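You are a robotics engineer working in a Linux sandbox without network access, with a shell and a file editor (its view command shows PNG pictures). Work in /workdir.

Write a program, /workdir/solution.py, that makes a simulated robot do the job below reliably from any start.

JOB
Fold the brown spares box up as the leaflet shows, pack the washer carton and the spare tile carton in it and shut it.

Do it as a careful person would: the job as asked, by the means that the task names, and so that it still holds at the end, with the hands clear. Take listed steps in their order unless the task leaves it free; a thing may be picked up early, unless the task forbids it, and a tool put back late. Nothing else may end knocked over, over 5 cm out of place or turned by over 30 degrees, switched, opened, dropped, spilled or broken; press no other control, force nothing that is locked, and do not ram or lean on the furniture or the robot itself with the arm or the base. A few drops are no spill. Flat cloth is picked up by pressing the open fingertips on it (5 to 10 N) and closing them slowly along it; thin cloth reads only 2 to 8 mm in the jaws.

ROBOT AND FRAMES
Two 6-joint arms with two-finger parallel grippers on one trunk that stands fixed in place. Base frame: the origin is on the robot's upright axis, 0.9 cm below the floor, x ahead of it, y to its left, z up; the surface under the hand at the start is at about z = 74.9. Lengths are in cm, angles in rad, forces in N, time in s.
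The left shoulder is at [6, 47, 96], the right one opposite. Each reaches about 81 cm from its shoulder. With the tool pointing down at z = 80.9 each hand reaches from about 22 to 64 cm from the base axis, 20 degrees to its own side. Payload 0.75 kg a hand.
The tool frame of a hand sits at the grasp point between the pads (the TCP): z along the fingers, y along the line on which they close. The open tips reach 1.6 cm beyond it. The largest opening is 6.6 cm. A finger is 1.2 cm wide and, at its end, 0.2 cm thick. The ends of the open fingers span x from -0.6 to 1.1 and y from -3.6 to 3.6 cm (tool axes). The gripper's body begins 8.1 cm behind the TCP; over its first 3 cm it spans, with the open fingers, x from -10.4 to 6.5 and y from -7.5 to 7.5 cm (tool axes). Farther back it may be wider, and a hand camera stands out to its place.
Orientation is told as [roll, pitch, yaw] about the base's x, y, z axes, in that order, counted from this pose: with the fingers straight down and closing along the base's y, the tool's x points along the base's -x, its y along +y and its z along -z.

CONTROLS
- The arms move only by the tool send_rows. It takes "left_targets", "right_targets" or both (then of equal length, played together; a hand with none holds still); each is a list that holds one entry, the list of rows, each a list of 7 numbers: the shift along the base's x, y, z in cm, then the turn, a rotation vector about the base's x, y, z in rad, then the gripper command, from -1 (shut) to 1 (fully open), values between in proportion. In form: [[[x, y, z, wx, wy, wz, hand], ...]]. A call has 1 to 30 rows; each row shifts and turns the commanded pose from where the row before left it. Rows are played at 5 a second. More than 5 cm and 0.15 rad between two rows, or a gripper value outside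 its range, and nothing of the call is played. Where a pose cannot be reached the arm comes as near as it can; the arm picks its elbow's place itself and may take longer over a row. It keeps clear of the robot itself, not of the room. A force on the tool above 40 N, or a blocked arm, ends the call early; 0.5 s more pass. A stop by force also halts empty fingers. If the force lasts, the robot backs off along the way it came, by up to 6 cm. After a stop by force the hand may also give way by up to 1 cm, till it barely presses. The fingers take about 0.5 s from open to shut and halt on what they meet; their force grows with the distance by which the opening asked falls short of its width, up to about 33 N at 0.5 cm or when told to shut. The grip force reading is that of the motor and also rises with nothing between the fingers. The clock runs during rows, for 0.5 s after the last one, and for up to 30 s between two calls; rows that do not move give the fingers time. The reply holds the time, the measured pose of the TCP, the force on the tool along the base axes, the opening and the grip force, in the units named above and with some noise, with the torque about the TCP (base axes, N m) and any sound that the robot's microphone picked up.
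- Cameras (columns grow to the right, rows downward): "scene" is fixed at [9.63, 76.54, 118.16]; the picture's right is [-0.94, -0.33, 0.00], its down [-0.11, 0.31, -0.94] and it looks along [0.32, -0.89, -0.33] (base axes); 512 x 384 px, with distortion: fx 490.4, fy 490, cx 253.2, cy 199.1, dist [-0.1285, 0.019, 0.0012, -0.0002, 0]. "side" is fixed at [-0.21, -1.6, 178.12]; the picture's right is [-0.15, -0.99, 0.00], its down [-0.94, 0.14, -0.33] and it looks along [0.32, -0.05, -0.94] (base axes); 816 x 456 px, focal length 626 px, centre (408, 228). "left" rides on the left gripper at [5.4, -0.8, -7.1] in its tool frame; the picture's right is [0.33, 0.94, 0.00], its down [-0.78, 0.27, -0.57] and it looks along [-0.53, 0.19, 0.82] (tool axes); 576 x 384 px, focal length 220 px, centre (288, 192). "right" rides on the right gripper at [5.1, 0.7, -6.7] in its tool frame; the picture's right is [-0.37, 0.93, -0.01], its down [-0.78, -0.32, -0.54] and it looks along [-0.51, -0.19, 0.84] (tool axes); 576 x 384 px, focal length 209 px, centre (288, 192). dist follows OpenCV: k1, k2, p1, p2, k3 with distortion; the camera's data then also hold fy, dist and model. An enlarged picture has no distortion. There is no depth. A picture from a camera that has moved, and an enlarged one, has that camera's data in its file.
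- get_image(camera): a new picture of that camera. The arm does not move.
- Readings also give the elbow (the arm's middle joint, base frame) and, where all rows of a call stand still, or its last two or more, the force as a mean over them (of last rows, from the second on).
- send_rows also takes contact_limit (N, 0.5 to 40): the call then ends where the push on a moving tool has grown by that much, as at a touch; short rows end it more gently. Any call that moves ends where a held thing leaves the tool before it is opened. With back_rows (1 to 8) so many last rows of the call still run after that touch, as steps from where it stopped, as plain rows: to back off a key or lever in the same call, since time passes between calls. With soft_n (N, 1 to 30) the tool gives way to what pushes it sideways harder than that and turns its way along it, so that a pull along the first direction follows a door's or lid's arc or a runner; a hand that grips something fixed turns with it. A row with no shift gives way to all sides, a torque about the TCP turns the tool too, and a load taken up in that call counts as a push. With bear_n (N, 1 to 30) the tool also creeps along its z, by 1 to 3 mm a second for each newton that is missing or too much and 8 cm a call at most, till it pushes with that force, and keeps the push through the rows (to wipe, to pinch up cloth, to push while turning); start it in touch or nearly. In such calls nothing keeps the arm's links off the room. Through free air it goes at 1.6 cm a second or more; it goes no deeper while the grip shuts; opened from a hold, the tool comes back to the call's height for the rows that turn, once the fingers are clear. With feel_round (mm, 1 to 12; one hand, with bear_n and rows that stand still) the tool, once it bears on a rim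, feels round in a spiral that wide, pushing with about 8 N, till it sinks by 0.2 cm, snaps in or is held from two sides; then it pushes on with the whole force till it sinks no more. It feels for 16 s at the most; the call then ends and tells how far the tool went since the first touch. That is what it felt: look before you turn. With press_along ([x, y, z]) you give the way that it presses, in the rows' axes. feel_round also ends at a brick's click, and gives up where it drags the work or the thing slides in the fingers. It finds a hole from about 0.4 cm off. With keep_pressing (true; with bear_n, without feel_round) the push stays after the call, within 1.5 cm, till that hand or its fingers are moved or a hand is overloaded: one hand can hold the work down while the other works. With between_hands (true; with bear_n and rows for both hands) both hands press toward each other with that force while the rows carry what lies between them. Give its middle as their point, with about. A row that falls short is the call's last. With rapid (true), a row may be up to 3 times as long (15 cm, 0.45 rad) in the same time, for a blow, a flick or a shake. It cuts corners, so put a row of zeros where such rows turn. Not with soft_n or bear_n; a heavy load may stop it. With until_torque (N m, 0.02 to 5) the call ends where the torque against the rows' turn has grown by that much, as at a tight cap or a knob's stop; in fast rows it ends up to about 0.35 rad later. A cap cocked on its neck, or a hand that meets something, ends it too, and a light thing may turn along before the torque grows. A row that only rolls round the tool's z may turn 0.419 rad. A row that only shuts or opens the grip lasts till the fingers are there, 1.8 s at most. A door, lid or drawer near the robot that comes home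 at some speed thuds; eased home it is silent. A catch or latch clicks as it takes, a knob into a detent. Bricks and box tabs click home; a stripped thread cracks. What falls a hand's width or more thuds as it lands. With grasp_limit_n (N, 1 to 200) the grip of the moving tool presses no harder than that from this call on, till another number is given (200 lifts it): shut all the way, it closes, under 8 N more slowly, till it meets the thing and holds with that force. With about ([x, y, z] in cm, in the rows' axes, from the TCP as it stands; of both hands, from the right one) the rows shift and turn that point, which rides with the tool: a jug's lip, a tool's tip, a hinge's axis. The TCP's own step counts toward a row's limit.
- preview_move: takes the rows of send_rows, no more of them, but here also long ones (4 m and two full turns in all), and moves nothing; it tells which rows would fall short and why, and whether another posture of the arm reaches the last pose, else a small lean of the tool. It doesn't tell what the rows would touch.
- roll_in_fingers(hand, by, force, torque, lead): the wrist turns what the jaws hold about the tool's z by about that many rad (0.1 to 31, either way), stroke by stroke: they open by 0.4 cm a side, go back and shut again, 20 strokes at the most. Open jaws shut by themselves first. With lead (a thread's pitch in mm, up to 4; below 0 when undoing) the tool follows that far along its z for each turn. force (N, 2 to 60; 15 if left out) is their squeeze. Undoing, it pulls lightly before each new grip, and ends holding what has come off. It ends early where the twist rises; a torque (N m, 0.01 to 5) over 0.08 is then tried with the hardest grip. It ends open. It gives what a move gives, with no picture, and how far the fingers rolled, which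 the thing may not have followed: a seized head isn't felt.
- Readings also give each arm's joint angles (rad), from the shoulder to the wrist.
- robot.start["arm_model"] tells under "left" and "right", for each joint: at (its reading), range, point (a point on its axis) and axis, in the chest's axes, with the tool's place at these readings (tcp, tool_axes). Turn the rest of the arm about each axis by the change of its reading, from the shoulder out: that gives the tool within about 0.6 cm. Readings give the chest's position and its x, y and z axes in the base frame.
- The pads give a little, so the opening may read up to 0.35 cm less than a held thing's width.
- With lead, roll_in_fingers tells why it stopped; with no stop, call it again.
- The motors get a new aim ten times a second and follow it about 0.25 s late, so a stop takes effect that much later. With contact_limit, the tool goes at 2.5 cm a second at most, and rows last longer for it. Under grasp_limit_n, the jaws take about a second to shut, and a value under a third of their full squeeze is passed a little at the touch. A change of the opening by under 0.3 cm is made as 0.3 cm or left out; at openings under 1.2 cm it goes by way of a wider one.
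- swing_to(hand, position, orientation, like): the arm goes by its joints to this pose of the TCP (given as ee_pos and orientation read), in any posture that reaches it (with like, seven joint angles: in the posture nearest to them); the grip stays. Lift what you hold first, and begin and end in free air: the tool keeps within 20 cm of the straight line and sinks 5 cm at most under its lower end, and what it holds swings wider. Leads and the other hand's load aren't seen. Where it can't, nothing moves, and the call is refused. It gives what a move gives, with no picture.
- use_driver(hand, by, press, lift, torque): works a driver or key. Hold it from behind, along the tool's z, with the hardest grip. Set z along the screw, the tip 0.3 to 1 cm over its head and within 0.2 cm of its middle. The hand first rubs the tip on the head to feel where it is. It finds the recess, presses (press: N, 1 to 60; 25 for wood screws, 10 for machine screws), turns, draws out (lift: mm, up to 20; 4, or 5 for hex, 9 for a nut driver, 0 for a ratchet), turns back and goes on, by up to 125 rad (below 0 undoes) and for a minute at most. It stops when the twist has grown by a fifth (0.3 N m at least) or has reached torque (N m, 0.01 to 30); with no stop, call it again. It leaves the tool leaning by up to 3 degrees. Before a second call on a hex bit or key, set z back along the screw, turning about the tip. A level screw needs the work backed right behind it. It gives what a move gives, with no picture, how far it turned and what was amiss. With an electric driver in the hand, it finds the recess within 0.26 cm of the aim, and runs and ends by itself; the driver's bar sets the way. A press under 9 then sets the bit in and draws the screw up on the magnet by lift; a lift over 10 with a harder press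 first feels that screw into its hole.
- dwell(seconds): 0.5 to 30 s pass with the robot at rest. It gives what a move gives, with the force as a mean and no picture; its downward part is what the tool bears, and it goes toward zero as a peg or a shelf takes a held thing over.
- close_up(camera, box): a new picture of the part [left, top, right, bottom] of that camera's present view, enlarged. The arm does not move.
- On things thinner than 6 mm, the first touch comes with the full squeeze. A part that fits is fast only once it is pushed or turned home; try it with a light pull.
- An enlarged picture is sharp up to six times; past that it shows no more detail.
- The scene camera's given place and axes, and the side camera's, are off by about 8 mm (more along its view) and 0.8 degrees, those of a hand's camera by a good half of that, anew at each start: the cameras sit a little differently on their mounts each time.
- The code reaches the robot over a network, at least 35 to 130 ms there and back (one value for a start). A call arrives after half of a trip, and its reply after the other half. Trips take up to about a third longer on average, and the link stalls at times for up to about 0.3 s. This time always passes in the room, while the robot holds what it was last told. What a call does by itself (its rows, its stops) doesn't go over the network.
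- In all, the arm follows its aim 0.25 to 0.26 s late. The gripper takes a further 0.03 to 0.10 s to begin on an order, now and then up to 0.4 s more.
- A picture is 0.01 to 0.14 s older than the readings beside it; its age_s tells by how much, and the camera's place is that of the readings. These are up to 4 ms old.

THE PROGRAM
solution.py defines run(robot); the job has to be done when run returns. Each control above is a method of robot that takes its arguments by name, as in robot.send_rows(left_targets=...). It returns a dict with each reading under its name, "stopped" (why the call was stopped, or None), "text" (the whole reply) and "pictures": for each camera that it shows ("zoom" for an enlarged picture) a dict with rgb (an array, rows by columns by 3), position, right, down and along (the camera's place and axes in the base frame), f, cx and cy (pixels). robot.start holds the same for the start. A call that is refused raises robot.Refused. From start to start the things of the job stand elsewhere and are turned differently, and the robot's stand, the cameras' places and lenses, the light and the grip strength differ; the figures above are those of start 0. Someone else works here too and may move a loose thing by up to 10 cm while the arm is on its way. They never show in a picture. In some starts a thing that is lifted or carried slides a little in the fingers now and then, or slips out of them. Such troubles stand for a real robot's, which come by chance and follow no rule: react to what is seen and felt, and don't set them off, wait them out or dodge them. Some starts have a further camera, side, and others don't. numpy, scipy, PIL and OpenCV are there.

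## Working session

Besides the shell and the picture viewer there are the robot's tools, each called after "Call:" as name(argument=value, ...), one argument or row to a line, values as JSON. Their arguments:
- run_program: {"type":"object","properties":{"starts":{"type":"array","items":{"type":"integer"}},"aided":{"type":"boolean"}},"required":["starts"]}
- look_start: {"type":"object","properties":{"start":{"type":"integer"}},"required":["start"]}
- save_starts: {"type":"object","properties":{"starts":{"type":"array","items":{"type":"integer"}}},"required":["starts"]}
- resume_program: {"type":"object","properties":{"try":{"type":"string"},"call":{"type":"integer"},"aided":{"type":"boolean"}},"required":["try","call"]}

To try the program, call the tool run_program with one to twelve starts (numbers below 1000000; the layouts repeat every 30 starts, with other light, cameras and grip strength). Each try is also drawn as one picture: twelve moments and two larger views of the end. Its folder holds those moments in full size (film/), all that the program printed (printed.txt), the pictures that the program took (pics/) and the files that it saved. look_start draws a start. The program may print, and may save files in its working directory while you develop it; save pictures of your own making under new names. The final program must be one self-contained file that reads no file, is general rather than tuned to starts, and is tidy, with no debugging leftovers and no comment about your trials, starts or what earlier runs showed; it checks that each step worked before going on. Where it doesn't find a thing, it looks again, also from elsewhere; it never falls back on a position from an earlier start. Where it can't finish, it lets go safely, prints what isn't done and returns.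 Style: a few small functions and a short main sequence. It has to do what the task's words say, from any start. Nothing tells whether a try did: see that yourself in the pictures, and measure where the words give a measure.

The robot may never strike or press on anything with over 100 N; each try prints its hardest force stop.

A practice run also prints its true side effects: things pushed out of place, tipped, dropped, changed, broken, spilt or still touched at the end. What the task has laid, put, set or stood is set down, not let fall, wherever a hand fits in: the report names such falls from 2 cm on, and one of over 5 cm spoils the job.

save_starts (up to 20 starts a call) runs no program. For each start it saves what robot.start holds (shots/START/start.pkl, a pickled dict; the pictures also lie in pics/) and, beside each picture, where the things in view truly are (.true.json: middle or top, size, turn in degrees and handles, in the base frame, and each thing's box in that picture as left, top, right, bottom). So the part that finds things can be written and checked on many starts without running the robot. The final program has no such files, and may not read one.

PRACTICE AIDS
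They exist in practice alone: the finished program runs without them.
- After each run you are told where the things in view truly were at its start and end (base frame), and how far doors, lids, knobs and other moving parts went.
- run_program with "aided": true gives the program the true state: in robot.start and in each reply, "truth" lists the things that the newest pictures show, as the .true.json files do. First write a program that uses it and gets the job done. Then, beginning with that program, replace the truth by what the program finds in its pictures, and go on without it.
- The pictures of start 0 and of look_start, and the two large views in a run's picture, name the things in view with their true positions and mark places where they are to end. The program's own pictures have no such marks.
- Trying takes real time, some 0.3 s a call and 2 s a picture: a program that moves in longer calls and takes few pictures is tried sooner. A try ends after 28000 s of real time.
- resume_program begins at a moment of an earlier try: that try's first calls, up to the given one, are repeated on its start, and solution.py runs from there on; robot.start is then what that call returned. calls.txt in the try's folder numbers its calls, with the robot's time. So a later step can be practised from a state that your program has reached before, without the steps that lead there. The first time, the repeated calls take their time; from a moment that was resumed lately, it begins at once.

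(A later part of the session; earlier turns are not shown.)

```bash
cd /workdir && cat dev/rig.py && cat dev/truth.py
```

```text
TIP=np.array([.25,0,1.6])
def tool(at,z,y,point=TIP):
    z=unit(z); x=unit(np.cross(y,z)); R=np.c_[x,np.cross(z,x),z]
    return frame(R,np.asarray(at,float)-R@np.asarray(point,float))
def lean(deg,az):
    """tool z; the wrist leans by deg toward azimuth az (box frame)"""
    a,b=np.radians([deg,az]); return -np.array([np.sin(a)*np.cos(b),np.sin(a)*np.sin(b),np.cos(a)])
def blend(A,B,a):
    R=rv(a*logr(B[:3,:3]@A[:3,:3].T))@A[:3,:3]
    return frame(R,(1-a)*app(A,TIP)+a*app(B,TIP)-R@TIP)
class Arm(Kin):
    def __init__(s,S,h):
        super().__init__(S['arm_model'][h],np.array([0,0,96.])); s.h=h
        s.q=s.ik(rd(S,h),jq(S,h))[0]; s.lag=np.zeros(6); s.aim=s.fk(s.q+s.sag(s.q)); s.x=np.zeros(15); s.trim=np.array([0,0,.23]); s.grip=1.; s.bend=np.zeros(6); s.F=np.zeros(3)
    def true(s,q): return frame(p=s.x[:3])@s.fk(q+s.x[3:9])
    def solve(s,T,q):
        q,e=s.ik(frame(p=-s.x[:3])@T,q+s.x[3:9]); return q-s.x[3:9],e
    def row(s,q,grip,F):
        bend=s.chain(q)[1][:3].T@F/100/np.array([67,290,190,65,110,15])
        s.lag=np.clip(s.lag+4*(q-s.q)+bend-s.bend,-FRICTION,FRICTION); s.q=q; s.grip=grip; s.bend=bend; s.F=F
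        T=frame(p=s.trim)@s.fk(q+s.sag(q)+s.lag+bend); d=diff(T,s.aim); s.aim=T
        return [*map(float,d),float(grip)]
def balls(a,q,grip):
    w=(grip+1)*1.65; S=[(x,y,-9.6,1.7) for x,y in((0,6.2),(0,-6.2),(1.5,3.5),(-1.5,3.5),(1.5,-3.5),(-1.5,-3.5),(2.2,0),(-2.2,0))]
    S+=[(5.4,0,-7.4,1.4),(-8,0,-11.8,3),(-4,0,-14,2),(0,0,-13,3),(0,0,-17,3),(0,0,-20,3.5)]
    S+=[(.25+k*.12*b,sg*(w+.1+.135*b),1.6-b,.4+.12*b) for b in(.3,1.5,3,4.5,6,7.5) for sg in(1,-1) for k in(1,-1)]
    S=np.array(S); T,_,P,_=a.chain(q); F=np.linspace(P[3],P[4],4)
    return np.r_[np.c_[app(a.true(q),S[:,:3]),S[:,3]],np.c_[F,[3]*4]]
class Rig:
    def __init__(s,robot):
        s.robot=robot; s.r=robot.start; s.arm={h:Arm(s.r,h) for h in HANDS}; s.n=0; s.B=np.eye(4); s.log=[]
    def __getstate__(s): return {k:v for k,v in s.__dict__.items() if k!='robot'}
    def call(s,name,**kw):
        r=getattr(s.robot,name)(**kw); s.n+=1
        if 'time' in r:
            s.r=r
            for k in r:
                if 'reach' in k or 'sound' in k or 'heard' in k or (k=='stopped' and r[k]): print('!!',s.n,k,r[k])
        return r
    def now(s,h):
        a=s.arm[h]; return inv(s.B)@a.true(a.ik(rd(s.r,h),jq(s.r,h))[0])
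    def plan(s,h): return inv(s.B)@s.arm[h].true(s.arm[h].q)
    def send(s,Q,**kw):
        n=len(next(iter(Q.values()))); worst=9
        for i in range(n):
            A,Bb=[balls(s.arm[h],*(Q[h][i][:2] if h in Q else (s.arm[h].q,s.arm[h].grip))) for h in HANDS]
            D=np.linalg.norm(A[:,None,:3]-Bb[None,:,:3],axis=2)-A[:,None,3]-Bb[None,:,3]
            if D.min()<worst: worst=D.min(); wh=(i,n,np.unravel_index(D.argmin(),D.shape))
        if worst<.5: print('NEAR',s.n+1,round(worst,1),wh)
        i=0
        while i<n:
            r=s.call('send_rows',**{h+'_targets':[[s.arm[h].row(*q) for q in Q[h][i:i+30]]] for h in Q},**kw)
            if not r['stopped']: i+=30; continue
            for h in HANDS: a=s.arm[h]; a.aim=rd(r,h); Q.setdefault(h,[(a.q,a.grip,a.F)]*n)
            if 'held thing' in r['stopped']: i+=int(r['stopped'].split('row ')[1].split()[0])-1; continue
            for h in Q:
                a=s.arm[h]; a.q=a.ik(a.aim,jq(r,h))[0]; a.F=np.zeros(3); a.bend=np.zeros(6); a.lag=np.zeros(6)
            return
    def move(s,left=None,right=None,v=1.5,gl=None,gr=None,hold=1,joint=False,**kw):
        """waypoint: T or (T,F) or (T,F,opening)"""
        W={h:w if isinstance(w,list) else [w] for h,w in zip(HANDS,(left,right)) if w is not None}
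        m=max([len(w) for w in W.values()]+[1]); Rb=s.B[:3,:3]
        for h,x in zip(HANDS,(gl,gr)):
            a=s.arm[h]
            if x is not None and h not in W: W[h]=[(s.plan(h),Rb.T@a.F)]
            if h not in W: continue
            g=a.grip if x is None else x/3.3-1; o=[(s.plan(h),a.F,g)]
            for w in W[h]+[W[h][-1]]*(m-len(W[h])):
                if isinstance(w,np.ndarray): w=(w,np.zeros(3))
                o.append((w[0],Rb@w[1],w[2]/3.3-1 if len(w)>2 else o[-1][2]))
            W[h]=o
        Q={h:[(s.arm[h].q,)] for h in W}
        for k in range(m):
            if joint:
                E={h:s.posture(h,W[h][k+1][0],Q[h][-1][0]) for h in W}; n=int(max(np.abs(E[h]-Q[h][-1][0])@[2,2,1.5,1,1,1] for h in W)/.12)+2
                for h in W: Q[h]+=[(q,W[h][k+1][2],np.zeros(3)) for q in np.linspace(Q[h][-1][0],E[h],n+1)[1:]]
                continue
            n=int(max(max(np.linalg.norm(d[:3])/v,np.linalg.norm(d[3:])/.09,np.linalg.norm(f)/5) for d,f in[(diff(W[h][k+1][0],W[h][k][0]),W[h][k+1][1]-W[h][k][1]) for h in W]))+1
            for h in W:
                (A,Fa,ga),(B,Fb,gb)=W[h][k:k+2]
                for a in np.arange(1,n+1)/n:
                    q,e=s.arm[h].solve(s.B@blend(A,B,a),Q[h][-1][0])
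                    if e>.05 or np.abs(q-Q[h][-1][0]).max()>.5: print('IK',h,round(e,2),q)
                    Q[h].append((q,ga+(gb-ga)*a,Fa+(Fb-Fa)*a))
        s.send({h:Q[h][1:]+[Q[h][-1]]*hold for h in Q},**kw)
        if joint:
            for h in W:
                a=s.arm[h]; e=diff(s.B@s.now(h),s.B@s.plan(h))
                if np.linalg.norm(e[:3])>.4: print('resync',h,e); a.aim=frame(rv(e[3:]*(np.linalg.norm(e[3:])>.025))@a.aim[:3,:3],a.aim[:3,3]+e[:3])
    def posture(s,h,T,q0):
        a=s.arm[h]; best=None
        for q4 in(0,-1.5,1.5):
            for q6 in(-2,0,2):
                q,e=a.solve(s.B@T,np.array([.9,.4,1.8,q4,.8,q6])); c=e*100+np.abs(q-q0).sum()*.01+10*(q[4]<0)
                if best is None or c<best[0]: best=(c,q,e)
        if best[2]>.05: print('NO POSTURE',h,best)
        return best[1]
    def settle(s,*hands,tol=.1):
        for i in range(3):
            E={h:s.B[:3,:3]@(app(s.plan(h),TIP)-app(s.now(h),TIP)) for h in hands}; E={h:e for h,e in E.items() if np.linalg.norm(e)>tol}
            if not E: return
            for h,e in E.items(): s.arm[h].trim=s.arm[h].trim+e*.8
            s.move(**{h:s.plan(h) for h in E},hold=0)
    def rep(s,tag,*names,hands=HANDS):
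        tr={t['name'][17:]:t for t in s.r['truth'] if t['name'].startswith('brown')}; b=tr.get('')
        o=f"{s.n} {tag} t={s.r['time']}"
        if b: o+=f" box{app(inv(s.B),b['centre'])} {b['yaw']} {b['tilt']}"
        o+=' '+' '.join(f"{''.join(w[0] for w in n.split()).upper()}={tr[n]['now'] if n in tr else '?'}" for n in names)
        for h in hands: o+=f" | {h[0]} {app(s.now(h),TIP)} e{app(s.now(h),TIP)-app(s.plan(h),TIP)}"
        print(o)
    def snap(s,name,cams=('scene','side'),at=(0,3,3),size=22):
        ims=[]
        for cam in cams:
            if cam in HANDS: im=s.call('get_image',camera=cam)['pictures'][cam]['rgb']
            else:
                c=s.cams[cam]; d=app(s.B,at)-c['position']; z=d@c['along']; u=c['cx']+c['f']*(d@c['right'])/z; v=c['cy']+c['f']*(d@c['down'])/z; w=size*c['f']/z
                im=s.call('close_up',camera=cam,box=[u-w,v-w*.75,u+w,v+w*.75])['pictures']['zoom']['rgb']
                if cam=='side': im=im[:,104:712]
            ims.append(cv2.resize(im,(512,384),interpolation=cv2.INTER_AREA))
        Image.fromarray(np.hstack(ims)).save(f'snap_{s.n:03d}_{name}.png')
    def mark(s,name): save('ck_'+name,s.__getstate__()|{'arm':{h:a.__dict__ for h,a in s.arm.items()}}); print('CK',name,s.n)
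def begin(robot,start=25,ck=None):
    g=Rig.__new__(Rig)
    if ck:
        g.__dict__=pickle.load(open('/workdir/runs/'+ck+'.pkl','rb')); g.robot=robot
        for h in HANDS: a=Arm.__new__(Arm); a.__dict__=g.arm[h]; g.arm[h]=a
        return g
    g=Rig(robot); cal=pickle.load(open('/workdir/dev/cal.pkl','rb')); g.B=truepose(robot.start['truth']); g.B[2,3]-=.15
    g.cams={k:{a:b for a,b in v.items() if a!='rgb'} for k,v in robot.start['pictures'].items()}
    for h in HANDS:
        a=g.arm[h]; x=cal[start,h][0]; a.x=x[:15].copy(); a.x[3:9]+=x[15]*a.sag(np.array([.9,.6,1.4,0,1.1,0]))
    return g
X,Y,Z=np.eye(3)
X,Y,Z=np.eye(3)
def thing(g,n): return ([t for t in g.r['truth'] if t['name'].endswith(n)]+[{'now':np.nan}])[0]
def truebox(g):
    b=thing(g,'brown spares box'); return frame(rv([0,0,np.radians(b['yaw'])]),[*b['centre'][:2],g.B[2,3]])
def planar(g,x,y,yaw): return frame(rv([0,0,np.radians(yaw)]),[x,y,g.B[2,3]])
PIV={'back wall':(0,6.65),'front wall':(0,-6.65),'inner wall':(0,-11.84),'left back ear':(-9.97,6.33),'left front ear':(-9.97,-6.33),'left lid wing':(-7.23,17.33),'left side':(-7.65,0),'lid':(0,11.15),'lid flap':(0,23.5),'right back ear':(9.97,6.33),'right front ear':(9.97,-6.33),'right lid wing':(7.23,17.33),'right side':(7.65,0),'wall top':(0,-11.16)}
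def truepose(tr):
    A=[(0,0)];B=[tr[0]['centre'][:2]]
    for t in tr:
        n=t['name'][17:]
        if n in PIV: A.append(PIV[n]);B.append(t['pivot'][:2])
    A=np.array(A)@[1,1j];B=np.array(B)@[1,1j]; a=np.angle(((B-B.mean())*np.conj(A-A.mean())).sum()); c=B.mean()-A.mean()*np.exp(1j*a)
    return frame(rv([0,0,a]),[c.real,c.imag,tr[0]['centre'][2]])
```

```bash
cd /workdir && cat dev/s1.py
```

```text
def ang(g,n): return thing(g,n)['now']
def allang(g): return ' '.join(f"{''.join(w[0] for w in t['name'][17:].split()).upper()}={t['now']:.0f}" for t in sorted(g.r['truth'],key=lambda t:t['name']) if 'now' in t and abs(t['now'])>.5)
def st(g,tag,h=None):
    b=thing(g,'brown spares box'); print(g.n,tag,app(inv(g.B),b['centre']) if 'centre' in b else '',b.get('yaw'),b.get('tilt'),allang(g),*((g.r[h+'_opening'],g.r[h+'_gripper_force'],g.B[:3,:3].T@g.r[h+'_ft_force']) if h else ()))
def up(z): return frame(p=[0,0,z])
def stroke(g,h,s,y,th,phi,jaw,G=11,P=20,shut=False,hold=6):
    k='g'+h[0]; th=np.radians(th); xo=7.65+4.5*np.cos(th)+.15*np.sin(th)+(.4 if th<.1 else .7)
    L=lambda a,z=0: up(z)@hinge(np.array([s*(xo-6.45),y,.2]),-s*Y,np.radians(a))@tool([s*(xo-3.3),y,.18 if th<.1 else .25],lean(2.4 if th<.1 else 1,90-90*s),jaw)
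    g.move(**{h:L(0,4.5),k:6.6},joint=True); g.move(**{h:L(0,.8+4.5*np.sin(th))}); g.settle(h); g.move(**{h:L(0,.5)},hold=0); g.move(**{h:[L(0),(L(0),-P*Z)]},v=.3)
    g.move(**{k:4.},grasp_limit_n=G,hold=4); st(g,'pinch',h)
    w=g.r[h+'_opening']; I=[.25,-(w/2+.15)*s*jaw[0],1.6]; piv=app(g.now(h),I); T0=L(0); T0=frame(p=piv-app(T0,I))@T0; print(piv,g.B[:3,:3].T@g.r[h+'_ft_force'])
    L=lambda a,z=0: up(z)@hinge(piv,-s*Y,np.radians(a))@T0
    for b in range(0,phi,12):
        a=min(phi,b+12); g.move(**{h:[(L(c),-P*Z) for c in range(b+2,a+1,2)]}); st(g,a,h)
    g.call('dwell',seconds=hold); st(g,'held',h)
    g.move(**{h:(L(a),-8*Z),k:min(6.6,g.r[h+'_opening']+.4)})
    g.move(**{h:L(a,.4)}); g.move(**{h:L(a,4),k:6.6}); st(g,'off',h)
def take(g,h,s,y,th,jaw):
    k='g'+h[0]; th=np.radians(th); xo=7.65+4.5*np.cos(th)+.15*np.sin(th); ze=4.5*np.sin(th); O=[.25,3.35*s*jaw[0],1.6]
    L=lambda z: tool([s*(xo+.6),y,z],lean(6,90-90*s),jaw,O)
    g.move(**{h:L(5),k:6.6},joint=True); g.move(**{h:L(.6)}); g.settle(h)
    M=lambda x,z,t: tool([s*x,y,z],lean(t,90-90*s),jaw)
    g.move(**{h:M(xo-1.5,.9,6),k:3.4},v=.4); g.move(**{k:0},grasp_limit_n=12,hold=2); st(g,'touch',h)
    hh=ze-.8
    for a in(55,70,90):
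        c,sn=np.cos(np.radians(a)),np.sin(np.radians(a)); z=4.5*sn-hh
        g.move(**{h:M(7.65+(4.5*c+z*c/sn)/2,z,6*(a<90))},v=.3); st(g,a,h)
def park(g,name,to):
    t=thing(g,name); B=g.B; g.B=planar(g,0,0,0); c=np.array([*t['centre'][:2],.5]); a=np.radians((t['yaw']+90)%180-90); y=[-np.sin(a),np.cos(a),0]
    g.move(tool(c+5*Z,-Z,y),joint=True,gl=6.6); g.move(tool(c,-Z,y)); g.move(gl=0,grasp_limit_n=6,hold=5); g.move(tool(c+5*Z,-Z,y))
    g.move(tool([*to,5],-Z,Y),v=3); g.move(tool([*to,.55],-Z,Y)); g.move(gl=6.6); g.move(tool([*to,9],-Z,Y)); g.B=B
AZ={'left':270,'right':90}; SG={'left':-1,'right':1}
def away(h): return tool([0,SG[h]*20,12],lean(20,AZ[h]),-X if h=='right' else X)
def holdpose(h,x,y,z=.3,t=45): return tool([x,y,z+.55*np.sin(np.radians(t))],lean(t,AZ[h]),X*SG[h])
def hold(g,h,x,y,P=16,t=45):
    k='g'+h[0]; H=holdpose(h,x,y,t=t)
    g.move(**{h:up(7)@H,k:0},joint=True,grasp_limit_n=10); g.move(**{h:up(.6)@H},hold=0); g.move(**{h:[H,(H,-P*Z)]},v=.4)
def unhold(g,h): g.move(**{h:[g.plan(h),up(7)@g.plan(h)]})
def sidefold(g,h,s,y,th,top=165):
    k='g'+h[0]; jaw=X*SG[h]; g.arm[h].trim=np.array([0,0,.23])
    rad=lambda a:np.array([s*np.cos(np.radians(a)),0,np.sin(np.radians(a))])
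    P=lambda a,r: np.array([s*7.65,y,.15])+r*rad(a)+.15*rad(a-90)
    T=lambda p,F=np.zeros(3),t=0,w=6.6,o=0: (tool(p,rv(s*Y*np.radians(o))@lean(t,AZ[h]),jaw,[.25,(w/2+.05)*s*jaw[0],1.6]),F,w)
    e=P(th,4.5); zl=max(.1,e[2]-1.8); o=4
    g.move(**{h:T([e[0]+s*.7,y,6],o=o)[0],k:6.6},joint=True); g.move(**{h:T([e[0]+s*.7,y,zl],o=o)})
    g.move(**{h:T([e[0],y,zl],-4*rad(th),o=o)},v=.4); st(g,'push',h)
    for A in(np.linspace(th,45,5)[1:],(55,65,75,85)):
        g.move(**{h:[T(P(a,4.5)-[0,0,min(1.8,e[2]-zl+(a-th)/60)],-rad(a)*np.interp(a,[30,70],[4,0])+rad(a+90)*1.55*np.radians(a),o=o) for a in A]},v=.5); st(g,'up',h); print(app(g.now(h),TIP)-app(g.plan(h),TIP))
    for A in((100,110,120,130),np.linspace(140,top,4)):
        g.move(**{h:[T(P(a,3.),rad(a+90)*2.2*np.radians(a),20*(a-90)/(top-90)) for a in A]},v=.5); st(g,'over',h); print(app(g.now(h),TIP)-app(g.plan(h),TIP))
    g.snap('over'); g.call('dwell',seconds=10); g.move(**{h:up(6)@frame(p=[s*2,0,0])@g.plan(h)},v=.7); st(g,'rest',h)
def home(g,*hs):
    for h in hs: g.arm[h].trim=np.array([0,0,.23])
    g.move(**{h:up(8)@holdpose(h,0,SG[h]*13,t=30) for h in hs},joint=True)
def ear(g,h,s,top=160):
    f=SG[h]; k='g'+h[0]; jaw=X*f; r=4.1-.25*f; O=[.25,1.6*s*f,1.6]
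    rad=lambda a:np.array([-s*np.sin(np.radians(a)),f*np.cos(np.radians(a)),0])
    def T(a,o=0,F=0):
        n=rad(a-90); l=.3*n*[s*n[0]<0,1,0]+[0,.05*f,0]
        return tool(np.array([s*7.8,f*6.33,1.])+r*rad(a)+(o+.15+.1*abs(n[0])+.55*abs(n[1]))*n+[0,0,.6*abs(n[1])],-Z-l,jaw,O),-F*n
    g.move(**{h:up(4.5)@T(0,1.6)[0],k:3},joint=True,grasp_limit_n=200); g.move(**{h:T(0,1.6)})
    for A in((0,15,30,45),(60,75,90),np.linspace(105,top,5)):
        g.move(**{h:[T(a,0,a/60) for a in A]},v=.7); A[0]>90 and st(g,'ear',h)
    g.call('dwell',seconds=10); g.move(**{h:[T(a) for a in(120,100)]+[T(85),up(4.5)@T(85)[0]]},v=.8); st(g,'rest',h)
def gripside(g,h,s,y,t=35,P=14):
    G=tool([s*7.65,y,1.6],lean(t,AZ[h]),X*SG[h]); k='g'+h[0]
    g.move(**{h:frame(p=[s*.5,0,5])@G,k:4},joint=True); g.move(**{h:frame(p=[s*.5,0,0])@G}); g.move(**{h:G,k:0},grasp_limit_n=18,hold=4); st(g,'grip',h); return G
def front(g):
    G=gripside(g,'right',1,.5)
    def T(y,z,t,w=0,F=(0,0)): return tool([0,y,z],lean(t,270),Y*JY,[.25,JY*w/2,1.6]),np.array([0,*F]),w
    JY=-1; tilt=lambda a:hinge(np.array([0,6.65,0]),-X,np.radians(a))@G
    g.move(T(-18,7,42)[0],joint=True,gl=0,grasp_limit_n=200); g.move(right=[tilt(9),tilt(18)]); st(g,'tilt')
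    g.move([T(-17.5,2,42),T(-13.5,1.2,42)]); g.snap('in',('scene',)); g.move(right=[tilt(9),G,(G,-14*Z)],v=.5); st(g,'down')
    g.move([T(-10,2.5,42,0,(1,1)),T(-7,3.5,42,0,(3,0))],v=.6); st(g,'up'); g.snap('up',('scene',),size=14); g.mark('up')
def roll(g):
    JY=-1
    def T(y,z,t,w=0,F=(0,0)): return tool([0,y,z],lean(t,270),Y*JY,[.25,JY*w/2,1.6]),np.array([0,*F]),w
    def s2(t): st(g,t,'left'); print(app(g.now('left'),[.25,JY*g.r['left_opening']/2,1.6]))
    g.move([T(-6.8,8.3,40,4.8,(2,0))],v=.6)
    g.move([T(-4.4,7.7,35,4.8,(3,-1)),T(-2.9,6,30,4.8,(2,-3)),T(-2.6,4.85,22,4.6,(1,-4))],v=.5); s2('flat')
    for w in(T(-2.9,3.1,10,4,(0,-3)),T(-2.9,1.5,0,4,(0,-2)),T(-2.9,.45,0,4,(-1,-1))): g.move(w,v=.4); s2('roll')
    g.mark('pre')
    g.move(T(-5.2,.45,0,1.6),v=.3); s2('close')
    g.move(T(-5.8,.45,0,1)[0],gl=0,hold=3); s2('shut')
    g.move((g.now('left'),-15*Z),hold=3); s2('press')
    g.move(g.now('left'))
    g.move(gl=4); g.move(up(6)@g.plan('left')); st(g,'free'); g.snap('end',size=14)
def LID(b): return hinge(np.array([0,6.65,.15]),X,np.radians(b))
FG=tool([0,-6.3,1.3],-Z,-Y)
def gripfront(g):
    g.move(up(5)@FG,joint=True,gl=4,grasp_limit_n=200); g.move(FG); g.move(gl=0,hold=3); st(g,'front','left')
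def letgo(g,h,w=3):
    T=g.now(h); g.move(**{h:T}); g.move(**{'g'+h[0]:w},hold=2); g.move(**{h:up(6)@T})
def TILT(a): return up(a/50)@hinge(np.array([0,-6.8,0]),X,np.radians(a))
def back(g):
    t=26; g.move([TILT(t/2)@FG,TILT(t)@FG]); st(g,'tilt')
    for s in(1,-1):
        H=g.now('left')@inv(FG)@LID(-3); print(diff(H,TILT(t)),app(H,[0,20,0]))
        G=lambda y,a=0:H@hinge(np.array([s*7.25,0,.15]),-s*Y,np.radians(a))@tool([s*9.7,y,.15],-Y,Z)
        g.move(right=G(29),joint=True,gr=6.6); g.move(right=G(19.3)); g.move(gr=0,hold=2); st(g,'wing','right')
        g.move(right=[G(19.3,a) for a in(20,40,60,80,80,80,40)]); g.move(gr=2,hold=2); g.move(right=G(29,40)); st(g,'rest')
    G=lambda y:tool([0,y,.15],-Y,Z)
    g.move(right=H@G(29),joint=True,gr=6.6); g.move(right=H@G(20.5)); g.move(gr=0,hold=2); st(g,'lid','right')
    A=np.linspace(0,1,10)[1:]
    g.move([(TILT(t*max(0,1-2*a)-3*a)@FG,-8*Z*(a>.55)) for a in A],[TILT(t*max(0,1-2*a))@LID(88*a)@G(20.5) for a in A]); st(g,'up','right'); g.mark('i')
def flap(g):
    G=lambda y,b,a=0:LID(b)@hinge(np.array([0,23.5,.15]),X,np.radians(a))@tool([0,y,.15],-Y,Z)
    g.move([(FG,-8*Z)],[G(20.5,b) for b in(75,60,45)]); g.move(gr=1.3,hold=2); g.move(right=G(24.7,45)); g.move(gr=0,hold=2); st(g,'flap','right')
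    g.move(right=[(G(24.7,b,a),2*Y) for b,a in((40,20),(30,40),(20,60),(10,80),(0,100))],v=.7); st(g,'down','right')
def wingfold(g,s,y=17,th=25,top=172,hold=10):
    h='right'; jaw=X; W=3.65
    rad=lambda a:np.array([s*np.cos(np.radians(a)),0,np.sin(np.radians(a))])
    P=lambda a,r: np.array([s*7.25,y,.15])+r*rad(a)+.15*rad(a-90)
    T=lambda p,F=np.zeros(3),t=25,w=5,o=0: (tool(p,rv(s*Y*np.radians(o))@lean(t,90),jaw,[.25,(w/2+.05)*s,1.6]),F,w)
    e=P(th,W); zl=.5; o=6
    g.move(right=T([e[0]+s*.9,y,6],o=o)[0],gr=5,joint=True); g.move(right=T([e[0]+s*.9,y,zl],o=o))
    g.move(right=[T([e[0],y,zl],-4*rad(th),o=o)]+[T(P(a,W)-[0,0,1.2],-rad(a)*np.interp(a,[30,70],[4,0])+rad(a+90)*1.55*np.radians(a),o=o) for a in range(35,90,10)],v=.5); st(g,'up',h)
    g.move(right=[T(P(a,2.7),rad(a+90)*1.8*np.radians(a)) for a in np.linspace(100,top,7)],v=.5); st(g,'over',h); print(app(g.now(h),[.25,-2.5*s,1.6]))
    g.call('dwell',seconds=hold); g.move(right=[T(P(a,2.9)) for a in(150,120,100)]+[T(P(90,6.5))],v=.7); st(g,'rest',h)
def pack(g,c,s):
    B=g.B; g.B=planar(g,0,0,0); c=np.array([*c,.5])
    g.move(tool(c+6*Z,-Z,Y),joint=True,gl=6.6); g.move(tool(c,-Z,Y)); g.move(gl=0,grasp_limit_n=6,hold=5); g.move(tool(c+8*Z,-Z,Y)); w=g.r['left_opening']; g.B=B
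    T=lambda z:tool([s*2.9,.7,z],-Z,-X)
    g.move(T(8),v=2.5); g.move(T(.85),v=1); g.move(gl=w+.6,grasp_limit_n=200,hold=2); g.move(T(8)); st(g,'packed','left')
def U(y,z,t,w=0,F=(0,0)): return tool([0,y,z],lean(t,90),-Y,[.25,w/2+.1,1.6]),np.array([0,*F]),w
def liftlid(g):
    g.move(right=U(27,10,42)[0],joint=True,gr=0); gripfront(g); g.move(TILT(14)@FG); g.move(right=[U(24,6,42),U(19.5,4.8,42)]); g.move(FG,U(15.5,4.8,48),v=.5); st(g,'under'); g.snap('under',('scene',),at=(0,8,6))
    letgo(g,'left'); H=holdpose('left',0,-6,4.85,45); g.move(up(3)@H,joint=True,gl=3.5); g.move([H,(H,-12*Z)],v=.7); st(g,'held')
def shut(g):
    def T(a,l,t,w,F=0,b=90):
        L=LID(b)@hinge(np.array([0,11.15,.15]),X,np.radians(l)); return U(*app(L,[0,11.15+a,0])[1:],t,w,F*L[1:3,2])
    def C(e,F=(0,0)):
        e=np.radians(e); d=np.array([-np.cos(e),np.sin(e)]); o=np.array([6.65+.15*d[1],4.8])-[6.8,3.2]; a=-o@d+np.sqrt((o@d)**2-o@o+6.7**2); p=o+a*d
        return U(*(p+[6.8,3.2]),np.degrees(np.arctan2(p[1],-p[0])),6.6,F)
    def L(y,z,F=(0,0)): return tool([0,y,z],lean(40,270),-X,[-.3,0,1.6]),np.array([0,*F])
    def P(e,th,F=0,o=0,r=2.4):
        H=LID(90)@hinge(np.array([0,11.15,.15]),X,np.radians(90-e))@hinge(np.array([0,23.5,.15]),X,np.radians(th)); return L(*app(H,[0,23.5+r,-o])[1:],F*H[1:3,2])
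    def s(t): st(g,t); print(app(g.now('left'),[-.3,0,1.6]),*app(g.now('right'),[[.25,3.4,1.6],[.25,-3.3,1.6]])); g.snap(t,('scene',),at=(0,3,6),size=14)
    g.move(right=[T(4,5,52,3,1,75),T(3,30,50,6.6,2),T(4.5,55,45,6.6,1.5)],v=.6); s('a')
    g.move([g.plan('left'),L(-10.5,7)]); g.move(L(-9.5,10.5),C(23,(-.5,-2))); s('b')
    g.move([P(23,58,0,1.5),P(23,58),P(23,75,3),P(23,93,5)],[C(23,(-.5,-2))]*2+[C(23,(-2.5,-1)),C(23,(-4.5,-1))],v=.4); s('c')
    g.move(L(-5.9,5.5,(4,-1)),C(14,(-4,-3)),v=.4); s('d')
    g.move(L(-5.6,5.5,(5,-1)),C(12,(-5,-5)),v=.4); s('e'); g.mark('o')
    g.move(L(-6.2,5.5,(0,-1)),C(5,(-1,-8)),v=.4); s('f')
    g.move(L(-10,8)); g.move(right=C(-1,(0,-10)),hold=3); s('g'); g.mark('p'); g.move(right=up(8)@g.plan('right'),v=.5); s('free'); g.call('dwell',seconds=30); s('later')
```

```bash
cd /workdir && for f in e12 e13 e14 e15 e16 e17 e4; do echo "--- $f"; cat dev/$f.py; done; echo; cat dev/flatfit.py; cat dev/t7.py; cat dev/m.py dev/off.py
```

```text
--- e12
def run(robot):
    g=begin(robot,25)
    park(g,'washer carton',(30,30)); park(g,'tile carton',(41,30))
    stroke(g,'right',1,0,0,24,-X,G=10); g.B=truebox(g)
    stroke(g,'right',1,0,ang(g,'right side'),36,-X,G=5); g.B=truebox(g)
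    take(g,'right',1,0,ang(g,'right side'),-X); g.snap('a'); g.mark('held')
--- e13
def run(robot):
    g=begin(robot,ck='032_start25/ck_held'); g.B=truebox(g); A=g.B.copy(); G=g.plan('right'); C=planar(g,35,2,-180)
    g.move(right=[inv(A)@blend(A,C,a)@G for a in np.linspace(0,1,12)[1:]],v=.8); g.B=C; st(g,'carried','right')
    g.move(right=up(-.4)@G); g.move(gr=4); g.move(right=up(5)@G); st(g,'down'); g.move(right=up(8)@holdpose('right',0,14),joint=True); g.B=truebox(g)
    stroke(g,'left',-1,-3,0,24,-X,G=10); g.B=truebox(g)
    stroke(g,'left',-1,-3,ang(g,'left side'),44,-X,G=5); g.B=truebox(g); g.mark('c')
    hold(g,'right',0,4.5); sidefold(g,'left',-1,-4,ang(g,'left side')); unhold(g,'right'); g.mark('d')
    g.move(right=up(8)@holdpose('right',0,14),joint=True); g.B=truebox(g)
    hold(g,'left',0,-4.5); sidefold(g,'right',1,4,ang(g,'right side'),175); unhold(g,'left'); g.mark('e')
--- e14
def run(robot):
    g=begin(robot,ck='043_start25/ck_up'); g.B=truebox(g); roll(g); g.mark('g')
--- e15
def run(robot):
    g=begin(robot,ck='044_start25/ck_g'); g.B=truebox(g)
    T=lambda z,y=-6.15: tool([0,y,z],lean(10,270),-X)
    g.move(T(8),joint=True,gl=3); g.move(T(5.3))
    for P in(6,12,18,26):
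        g.move((T(4.85),-P*Z),hold=3); st(g,P,'left'); print(app(g.now('left'),TIP)); print([k for k in g.r if 'left' not in k and 'right' not in k])
    print(g.r['text'][-400:])
    g.snap('p',size=12); g.move(T(8)); st(g,'free'); g.mark('h')
    print([t for t in g.r['truth'] if 'lid' in t['name'] or 'inner' in t['name']][:2])
--- e16
def run(robot):
    g=begin(robot,ck='045_start25/ck_h'); g.B=truebox(g); home(g,'left')
    letgo(g,'right'); g.move(right=tool([5,30,22],lean(20,90),-Y),joint=True); st(g,'free'); g.B=truebox(g)
    gripfront(g); g.B=planar(g,35.5,4,180); g.move(up(.2)@FG); back(g); flap(g)
    letgo(g,'left'); hold(g,"left",0,9.3,P=22,t=42); st(g,'hold')
    g.move(right=frame(p=[0,3,2])@g.plan('right')); g.move(right=up(5)@g.plan('right')); st(g,'flap'); g.B=truebox(g); g.mark('k')
    wingfold(g,1); wingfold(g,-1,hold=20); g.mark('l'); g.move(right=tool([5,30,22],lean(20,90),X),joint=True); unhold(g,'left'); home(g,'left'); st(g,'end'); g.mark('m'); g.snap('end',at=(0,12,4))
--- e17
def run(robot):
    g=begin(robot,ck='051_start25/ck_i'); flap(g)
    letgo(g,'left'); hold(g,'left',0,9.3,P=22,t=42); letgo(g,'right',5); st(g,'flap'); g.B=truebox(g)
    wingfold(g,1,hold=1); wingfold(g,-1,hold=3); g.move(right=tool([5,30,22],lean(20,90),X),joint=True); unhold(g,'left'); home(g,'left'); g.B=truebox(g)
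    pack(g,(40.8,30.2),-1); pack(g,(29.8,30.1),1); g.B=truebox(g); g.mark('n')
    liftlid(g); g.mark('n2'); shut(g)
--- e4
def run(robot):
    S=robot.start; rng=np.random.default_rng(int(S['left_ee_pos'][0]*100)); c=np.array(S['truth'][0]['centre'])
    K={h:Kin(S['arm_model'][h],np.array(S['chest position'])) for h in HANDS}
    Q={h:jq(S,h) for h in HANDS}; C={h:K[h].fk(Q[h]+K[h].sag(Q[h])) for h in HANDS}
    def goq(h,q):
        n=int(np.abs(q-Q[h]).sum()/.13)+2; rows=[]; d=np.sign(q-Q[h])*FRICTION
        for a in np.r_[np.linspace(0,1,n+1)[1:-1],1-.5/n,1-.15/n,1,1]:
            x=Q[h]+(q-Q[h])*a; T=K[h].fk(x+K[h].sag(x)+d); e=diff(T,C[h]); m=int(np.linalg.norm(e[:3])/4.5)+1
            rows+=[[*map(float,e/m),-1.]]*m; C[h]=T
        for i in range(0,len(rows),30): r=robot.send_rows(**{h+'_targets':[rows[i:i+30]]})
        Q[h]=q; return r
    park={h:K[h].ik(frame(DOWN,[30,sg*36,102]),Q[h])[0] for h,sg in zip(HANDS,(1,-1))}
    out=[]
    for h,sg in zip(HANDS,(1,-1)):
        for g in HANDS: goq(g,park[g])
        k=0
        while k<40:
            R=rv(np.r_[rng.uniform(-.8,.8,2),0])@rpy([0,0,rng.uniform(-3.1,3.1)])
            p=c+[3,0,0]+rng.uniform(-5,5,3)*[1,1,0]-R[:,2]*rng.uniform(8,18)
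            q,e=K[h].ik(frame(R,p),park[h])
            if e>.01 or q[4]<.3 or R[2,2]>-.55 or q[2]<.5 or np.abs(q-Q[h]).sum()>3.5: continue
            ok=True
            for a in np.linspace(0,1,8):
                T=K[h].fk(Q[h]+(q-Q[h])*a); P=app(T,[[0,0,2],[-11,0,-13],[7,0,-8],[0,8,-8],[0,-8,-8],[0,0,-20]])
                ok&=P[:,2].min()>c[2]+4 and P[:,0].max()<50 and ((P[:,0]>23)|(P[:,2]>97)).all()
            if not ok: continue
            r=goq(h,q); k+=1
            out.append((h,C[h],dict(r),robot.get_image(camera=h)['pictures'][h],q))
            if r['stopped'] or any('reach' in x for x in r): print(h,k,r['text'][-500:-130])
    save('views',(out,S['truth'],S['arm_model']))

from scipy import ndimage as ndi
from scipy.optimize import least_squares
HALF=[(5.57,27.2),(6.71,23.5),(7.27,23.5),(7.27,22.85),(10.9,21.45),(10.9,15.98),(9.85,13.87),(8.75,12.48),(7.95,11.97),(7.27,11.85),(7.27,11.15),(7.65,11.15),(7.65,6.35),(7.97,6.35),(7.97,11.6),(10.94,11.6),(11.95,9.6),(11.95,6.35),(12.15,6.35),(12.15,-6.35),(11.95,-6.35),(11.95,-10.13),(10.95,-12.15),(7.97,-12.15),(7.97,-6.35),(7.65,-6.35),(7.65,-6.65),(7.8,-7.2),(7.8,-11.17),(7.4,-11.17),(7.4,-11.84),(7.08,-16.12),(5.95,-16.12),(5.78,-16.42),(2.62,-16.42),(2.45,-16.12)]
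OUT=np.array(HALF+[(-x,y) for x,y in HALF[::-1]])[::-1]   # ccw
SLOTS=[np.array([(s*4.2-1.84,-6.23),(s*4.2-1.84,-5.75),(s*4.2+1.84,-5.75),(s*4.2+1.84,-6.23)]) for s in(1,-1)]
def samples(polys,step=.4):
    P=[];N=[]
    for p in polys:
        for a,b in zip(p,np.roll(p,-1,0)):
            L=np.linalg.norm(b-a); n=int(L/step); t=(b-a)/L
            for k in range(n if L>.75 else 0): P.append(a+(b-a)*(k+.5)/n); N.append([t[1],-t[0]])
    return np.c_[P,np.zeros(len(P))],np.c_[N,np.zeros(len(N))]
EP,EN=samples([OUT]+SLOTS)
def camR(c): return Rot.from_matrix(np.array([c['right'],c['down'],c['along']]).T).as_matrix()
def pj(c,R,t,P):
    d=(P-t)@R; return d[...,:2]/np.maximum(d[...,2:],.1)*c['f']+[c['cx'],c['cy']]
def fit_flat(c,R,t,ranges=(30,20,12,8,5,3,2,2),dbg=None):
    """R,t camera pose in box frame"""
    im=cv2.GaussianBlur(c['rgb'].astype(np.float32),(0,0),.7); H,W=im.shape[:2]
    R0,t0=R,t
    for rg in ranges:
        P=EP.copy(); P[:,2]=np.where(((t-P)*EN).sum(1)>0,-.15,.15)
        u=pj(c,R,t,P); T=np.cross([0,0,1],EN); tt=pj(c,R,t,P+.05*T)-u; tt/=np.linalg.norm(tt,axis=1)[:,None]+1e-9
        n=np.c_[tt[:,1],-tt[:,0]]; n*=np.sign(((pj(c,R,t,P+.05*EN)-u)*n).sum(1))[:,None]
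        s=np.arange(-rg-3,rg+3.01,.5); g=u[:,None]+n[:,None]*s[None,:,None]-.5
        v=cv2.remap(im,g[...,0].astype(np.float32),g[...,1].astype(np.float32),cv2.INTER_LINEAR,borderValue=(0,0,0))
        ch=(v[...,0]-v[...,1])/(v[...,0]+v[...,1]+10)
        ok=(ch[:,:-12]>.05)&(ch[:,12:]<-.04)
        f=v[...,0]-.7*v[...,1]; gr=(f[:,4:-8]-f[:,8:-4])*ok
        k=gr.argmax(1); i=np.arange(len(k)); good=gr[i,k]>5
        ff=f[i[:,None],k[:,None]+np.arange(13)]; d=np.maximum(-np.diff(ff,axis=1),0)**2
        off=s[k]+.25+.5*(d*np.arange(12)).sum(1)/(d.sum(1)+1e-9)
        m=u+n*off[:,None]
        def res(x):
            R2=rv(x[:3])@R0; t2=t0+x[3:]
            return np.r_[((pj(c,R2,t2,P[good])-m[good])*n[good]).sum(1),x[:3]*rg,x[3:]*rg*(.5 if rg>8 else .05)]
        o=least_squares(res,np.r_[logr(R@R0.T),t-t0],loss='cauchy',f_scale=rg/5)
        R=rv(o.x[:3])@R0; t=t0+o.x[3:]
    if dbg is not None:
        a=c['rgb'].copy()
        for p,gd in zip(pj(c,R,t,P),good): cv2.circle(a,(int(p[0]),int(p[1])),1,(0,255,255) if gd else (255,0,0),-1)
        dbg.append(a)
    return R,t,good.sum(),np.median(np.abs(o.fun[:-6]))
for f in('lib1','flatfit'): exec(open(f'dev/{f}.py').read())
allr=pickle.load(open('dev/calib.pkl','rb')); cal={}; ims=[]
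def X6(x): return frame(rv(x[3:6]),x[:3])
for run,(rec,am) in allr.items():
  s=int(run.split('start')[1]); S=pickle.load(open(f'shots/{s}/start.pkl','rb')) if s<40 else None
  V=pickle.load(open(f'runs/{run}/views.pkl','rb'))[0]
  for h in HANDS:
    K=Kin(am[h],np.array([0,0,96])); D=[(K.ik(r['T'],r['q'])[0],r['Tt']@r['mount']) for r in rec if r['h']==h and r['n']>110 and r['e']<.17]
    Ms=[r['mount'] for r in rec if r['h']==h]; M=Ms[0]; print('mount sd',np.std([diff(m,M) for m in Ms],0)*100)
    def res(x): return np.r_[np.concatenate([diff(frame(p=x[:3])@K.fk(q+x[3:9]+x[15]*K.sag(q))@M@X6(x[9:15]),T)*[1,1,1,20,20,20]/.05 for q,T in D]),x/np.r_[[.4]*3,[.01]*3,[.03]*3,.4,.4,.8,[.01]*3,.3]]
    o=least_squares(res,np.zeros(16)); x=o.x; print(run,h,x[:3],x[3:9]*1000,x[9:12],x[12:15]*1000,x[15:],np.std(o.fun)*.05)
    cal[s,h]=(x,M@X6(x[9:15]))
    c=[v[3] for v in V if v[0]==h]; im=np.percentile([a['rgb'] for a in c],70,axis=0).astype(np.uint8); Mc=cal[s,h][1]
    for im,w in((im,0),(np.array(Image.open(f'runs/{run}/pics/000_{h}.png').convert('RGB')),3.3)):
        a=cv2.resize((255*(im/255)**.6).astype(np.uint8),None,fx=4,fy=4,interpolation=cv2.INTER_CUBIC)
        P=np.array([[x_,y*w,1.6] for x_ in(-.3,.8) for y in(-1,1)]); u=pj(c[0],Mc[:3,:3],Mc[:3,3],P)*4
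        for p in u: cv2.circle(a,(int(p[0]),int(p[1])),2,(255,0,0),-1)
        for p in (u[:1] if w==0 else u[:2]): ims.append(a[int(p[1])-130:int(p[1])+130,int(p[0])-130:int(p[0])+130])
Image.fromarray(np.vstack([np.hstack(ims[i:i+6]) for i in(0,6,12)])).save('v/a.png'); save('dev/cal',cal)
import glob,sys,numpy as np,cv2
from PIL import Image
run=sorted(glob.glob('/workdir/runs/*'))[-1] if len(sys.argv)<2 or sys.argv[1]=='-' else glob.glob('/workdir/runs/'+sys.argv[1]+'*')[0]
fs=sorted(glob.glob(run+'/snap_*.png')); T=[]
if len(sys.argv)>2: fs=eval('fs['+sys.argv[2]+']')
for f in fs:
    im=np.array(Image.open(f))
    for i in range(0,im.shape[1],512):
        t=im[:,i:i+512].copy(); cv2.putText(t,f.split('snap_')[1][:-4],(4,18),0,.6,(255,255,0),2); T.append(t)
c=4 if len(T)>6 else 3 if len(T)!=4 else 2
while len(T)%c: T.append(T[0]*0)
im=Image.fromarray(np.vstack([np.hstack(T[i:i+c]) for i in range(0,len(T),c)]))
if c==4: im=im.resize((im.size[0]*3//4,im.size[1]*3//4),Image.LANCZOS)
im.save('/workdir/v/a.png'); print(run,len(fs))
for f in('lib1','truth','rig','s1'): exec(open(f'/workdir/dev/{f}.py').read())
g=begin(None,ck='045_start25/ck_h'); g.B=truebox(g)
```

```bash
cd /workdir && cat runs/055_start25/printed.txt; ls runs/055_start25; ls runs/051_start25; cat runs/054_start25/printed.txt
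```

```text
247 flap [ 0.2  -0.1   0.25] 179.0 1 BW=41 FW=90 IW=99 LBE=86 LLW=37 LS=89 L=2 LF=1 RBE=88 RLW=37 RS=90 WT=82 0.22 17.7 [-3.  -2.2  0.5]
248 down [ 0.1  -0.1   0.15] 180.0 0 FW=90 IW=99 LBE=86 LLW=37 LS=89 LF=98 RBE=88 RLW=37 RS=90 WT=82 0.22 17.6 [3.2 1.2 2.3]
258 flap [0.1  0.1  0.65] 180.0 5 BW=5 FW=89 IW=97 LBE=86 LLW=37 LS=89 LF=58 RBE=88 RLW=37 RS=90 WT=82
262 up [0.   0.   0.65] 180.0 5 BW=5 FW=89 IW=97 LBE=86 LLW=37 LS=89 L=5 LF=58 RBE=88 RLW=78 RS=90 WT=82 5.06 1.8 [6.2 2.4 0.4]
263 over [0.   0.   0.75] 180.0 5 BW=5 FW=89 IW=97 LBE=86 LLW=37 LS=89 LF=58 RBE=88 RLW=172 RS=90 WT=82 5.15 4.1 [10.6  9.3 21.2]
[ 0.18 16.97  0.71]
265 rest [0.   0.   0.65] 180.0 5 BW=5 FW=89 IW=97 LBE=86 LLW=37 LS=89 LF=58 RBE=88 RLW=96 RS=90 WT=82 5.02 0.1 [-2.3 -1.3 -2.7]
268 up [0.   0.   0.65] 180.0 5 BW=5 FW=89 IW=97 LBE=86 LLW=80 LS=89 L=3 LF=58 RBE=88 RLW=96 RS=90 WT=82 5.06 2.1 [-8.  -4.  -5.3]
269 over [-0.1   0.    0.75] 177.0 5 BW=5 FW=89 IW=97 LBE=86 LLW=96 LS=89 LF=58 RBE=88 RLW=96 RS=90 WT=82 5.15 4.6 [-9.5 -0.8  8.3]
[-1.42 17.49  1.06]
271 rest [-0.1   0.1   0.75] 176.0 6 BW=6 FW=89 IW=97 LBE=86 LLW=52 LS=89 LF=58 RBE=88 RLW=96 RS=90 WT=82 5.02 0.1 [ 0.8  0.3 -3. ]
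283 packed [0.   0.   0.15] 176.0 0 BW=8 FW=89 IW=97 LBE=86 LLW=52 LS=89 LF=58 RBE=88 RLW=96 RS=90 WT=82 5.35 0.0 [-0.76  0.85 -2.6 ]
292 packed [0.   0.   0.15] 176.0 0 BW=8 FW=89 IW=97 LBE=86 LLW=52 LS=89 LF=58 RBE=88 RLW=96 RS=90 WT=82 4.62 0.1 [-0.1  -0.01 -2.7 ]
CK n 292
296 front [-0.01  0.1   0.15] 176.0 0 FW=90 IW=98 LBE=86 LS=89 LF=58 RBE=88 RLW=96 RS=90 WT=82 0.84 33.1 [0.49 0.13 0.9 ]
299 under [-0.09 -0.11  0.15] 176.0 0 BW=40 FW=90 IW=98 LBE=86 LLW=52 LS=89 L=3 LF=58 RBE=88 RLW=96 RS=90 WT=82
306 held [-0.19 -0.11  0.15] 176.0 0 BW=40 FW=90 IW=97 LBE=86 LLW=52 LS=89 L=4 LF=58 RBE=88 RLW=96 RS=90 WT=82
CK n2 306
307 a [-0.19 -0.11  0.25] 176.0 1 BW=91 FW=90 IW=97 LBE=98 LLW=39 LS=89 L=53 LF=58 RBE=98 RLW=96 RS=90 WT=82
[ 0.07 -5.76  5.67] [-0.82  3.91  6.84] [-0.71  8.68  2.15]
310 b [ 0.05 -2.2   0.15] 175.0 0 BW=91 FW=89 IW=97 LBE=91 LLW=40 LS=89 L=52 LF=58 RBE=91 RLW=96 RS=90 WT=82
[-0.1  -9.63 10.5 ] [-0.41  1.53  7.08] [-0.34  6.99  3.2 ]
312 c [ 0.28 -2.59  0.15] 175.0 0 BW=90 FW=89 IW=97 LBE=90 LLW=40 LS=89 L=50 LF=123 RBE=90 RLW=96 RS=90 WT=82
[ 0.13 -5.36  7.33] [-0.22  1.08  7.36] [-0.18  6.51  3.44]
314 d [ 0.29 -2.69  0.15] 175.0 0 BW=91 FW=89 IW=97 LBE=92 LLW=28 LS=89 L=61 LF=130 RBE=92 RLW=96 RS=90 WT=82
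[ 0.17 -5.63  5.46] [-0.19  0.5   6.72] [-0.17  6.41  3.56]
316 e [ 0.3  -2.79  0.15] 175.0 0 BW=91 FW=89 IW=97 LBE=92 LLW=26 LS=89 L=62 LF=137 RBE=92 RLW=96 RS=90 WT=82
[ 0.18 -5.35  5.4 ] [-0.19  0.36  6.65] [-0.17  6.37  3.7 ]
CK o 317
318 f [ 0.31 -2.99  0.15] 175.0 0 BW=91 FW=89 IW=97 LBE=93 LLW=14 LS=88 L=70 LF=130 RBE=93 RLW=96 RS=90 WT=82
[ 0.05 -6.66  4.91] [-0.24 -0.06  6.13] [-0.21  6.23  3.83]
321 g [ 0.39 -2.68  0.15] 176.0 0 BW=90 FW=89 IW=97 LBE=90 LLW=-18 LS=89 L=90 LF=90 RBE=90 RLW=96 RS=90 WT=82
[  0.03 -10.13   7.9 ] [-0.19 -0.02  4.81] [-0.15  6.49  3.24]
CK p 322
323 free [ 0.56 -2.27  0.15] 176.0 0 BW=68 FW=89 IW=97 LBE=88 LLW=1 LS=89 L=59 LF=75 RBE=88 RLW=96 RS=90 WT=82
[  0.02 -10.14   7.9 ] [ 0.1   0.34 12.34] [ 0.11  6.88 10.91]
325 later [ 0.56 -2.27  0.15] 176.0 0 BW=68 FW=89 IW=97 LBE=88 LLW=1 LS=89 L=59 LF=75 RBE=88 RLW=96 RS=90 WT=82
[  0.03 -10.14   7.9 ] [ 0.08  0.33 12.36] [ 0.1   6.87 10.93]
calls.txt
ck_n.pkl
ck_n2.pkl
ck_o.pkl
ck_p.pkl
film
film.png
pics
printed.txt
snap_300_under.png
snap_308_a.png
snap_311_b.png
snap_313_c.png
snap_315_d.png
snap_317_e.png
snap_319_f.png
snap_322_g.png
snap_324_free.png
snap_326_later.png
solution.py
calls.txt
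ck_i.pkl
ck_j.pkl
ck_k.pkl
ck_l.pkl
ck_m.pkl
film
film.png
pics
printed.txt
snap_265_over.png
snap_273_over.png
snap_280_end.png
solution.py
301 front [ 0.01 -0.1   0.15] 176.0 0 FW=90 IW=98 LBE=86 LLW=104 LS=89 LF=104 RBE=88 RLW=103 RS=90 WT=82 0.84 33.1 [-0.04 -0.81  5.2 ]
304 under [0.   0.   0.15] 176.0 0 BW=23 FW=90 IW=98 LBE=86 LLW=104 LS=89 LF=104 RBE=88 RLW=103 RS=90 WT=82
311 held [0.   0.   0.15] 176.0 0 BW=23 FW=89 IW=97 LBE=86 LLW=104 LS=89 L=1 LF=104 RBE=88 RLW=103 RS=90 WT=82
CK n2 311
312 shut [0.   0.   0.15] 176.0 0 BW=47 FW=89 IW=97 LBE=86 LLW=104 LS=89 L=4 LF=104 RBE=88 RLW=103 RS=90 WT=82 4.05 0.1 [-0.78  1.05 -2.5 ]
314 shut [0.   0.   0.15] 176.0 0 BW=85 FW=89 IW=97 LBE=89 LLW=104 LS=89 L=5 LF=104 RBE=89 RLW=103 RS=90 WT=82 4.05 0.1 [1.58 4.62 0.5 ]
316 shut [0.   0.   0.15] 176.0 0 BW=91 FW=89 IW=97 LBE=90 LLW=103 LS=89 L=26 LF=104 RBE=90 RLW=103 RS=90 WT=82 4.05 0.0 [1.19 7.4  3.3 ]
318 shut [0.   0.   0.15] 176.0 1 BW=91 FW=90 IW=97 LBE=90 LLW=103 LS=89 L=44 LF=104 RBE=90 RLW=103 RS=90 WT=82 4.05 0.1 [2.82 9.82 2.7 ]
320 shut [-0.09 -0.11  0.15] 177.0 0 BW=91 FW=90 IW=97 LBE=93 LLW=103 LS=89 L=65 LF=104 RBE=93 RLW=103 RS=90 WT=82 4.05 0.0 [1.25 6.5  3.6 ]
322 shut [-0.09 -0.11  0.15] 177.0 0 BW=91 FW=91 IW=97 LBE=93 LLW=103 LS=89 L=78 LF=104 RBE=93 RLW=103 RS=90 WT=82 4.05 0.4 [1.22 5.5  3.1 ]
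324 shut [-0.09 -0.11  0.15] 177.0 0 BW=91 FW=91 IW=97 LBE=93 LLW=103 LS=89 L=87 LF=103 RBE=93 RLW=103 RS=90 WT=82 4.05 0.4 [2.77 4.81 3.9 ]
CK o 325
326 out [-0.09 -0.11  0.15] 177.0 0 BW=91 FW=89 IW=97 LBE=92 LLW=103 LS=89 L=87 LF=103 RBE=92 RLW=103 RS=90 WT=82
327 5 [-0.08 -1.71  0.15] 179.0 0 BW=91 FW=89 IW=97 LBE=92 LLW=103 LS=90 L=93 LF=103 RBE=92 RLW=103 RS=90 WT=82 4.05 0.1 [3.47 7.76 6.9 ]
328 10 [-0.08 -1.71  0.15] 179.0 0 BW=91 FW=89 IW=97 LBE=92 LLW=103 LS=90 L=93 LF=104 RBE=92 RLW=103 RS=90 WT=82 4.05 0.0 [ 0.44  5.14 12.6 ]
329 18 [-0.08 -1.71  0.15] 179.0 0 BW=91 FW=89 IW=97 LBE=92 LLW=103 LS=90 L=93 LF=104 RBE=92 RLW=103 RS=90 WT=82 4.05 0.0 [-2.41 -1.37 17.4 ]
CK p 331
332 free [ 0.29 -1.28  0.15] 179.0 0 BW=75 FW=89 IW=97 LBE=88 LLW=103 LS=90 L=60 LF=101 RBE=89 RFE=90 RLW=103 WT=82
```

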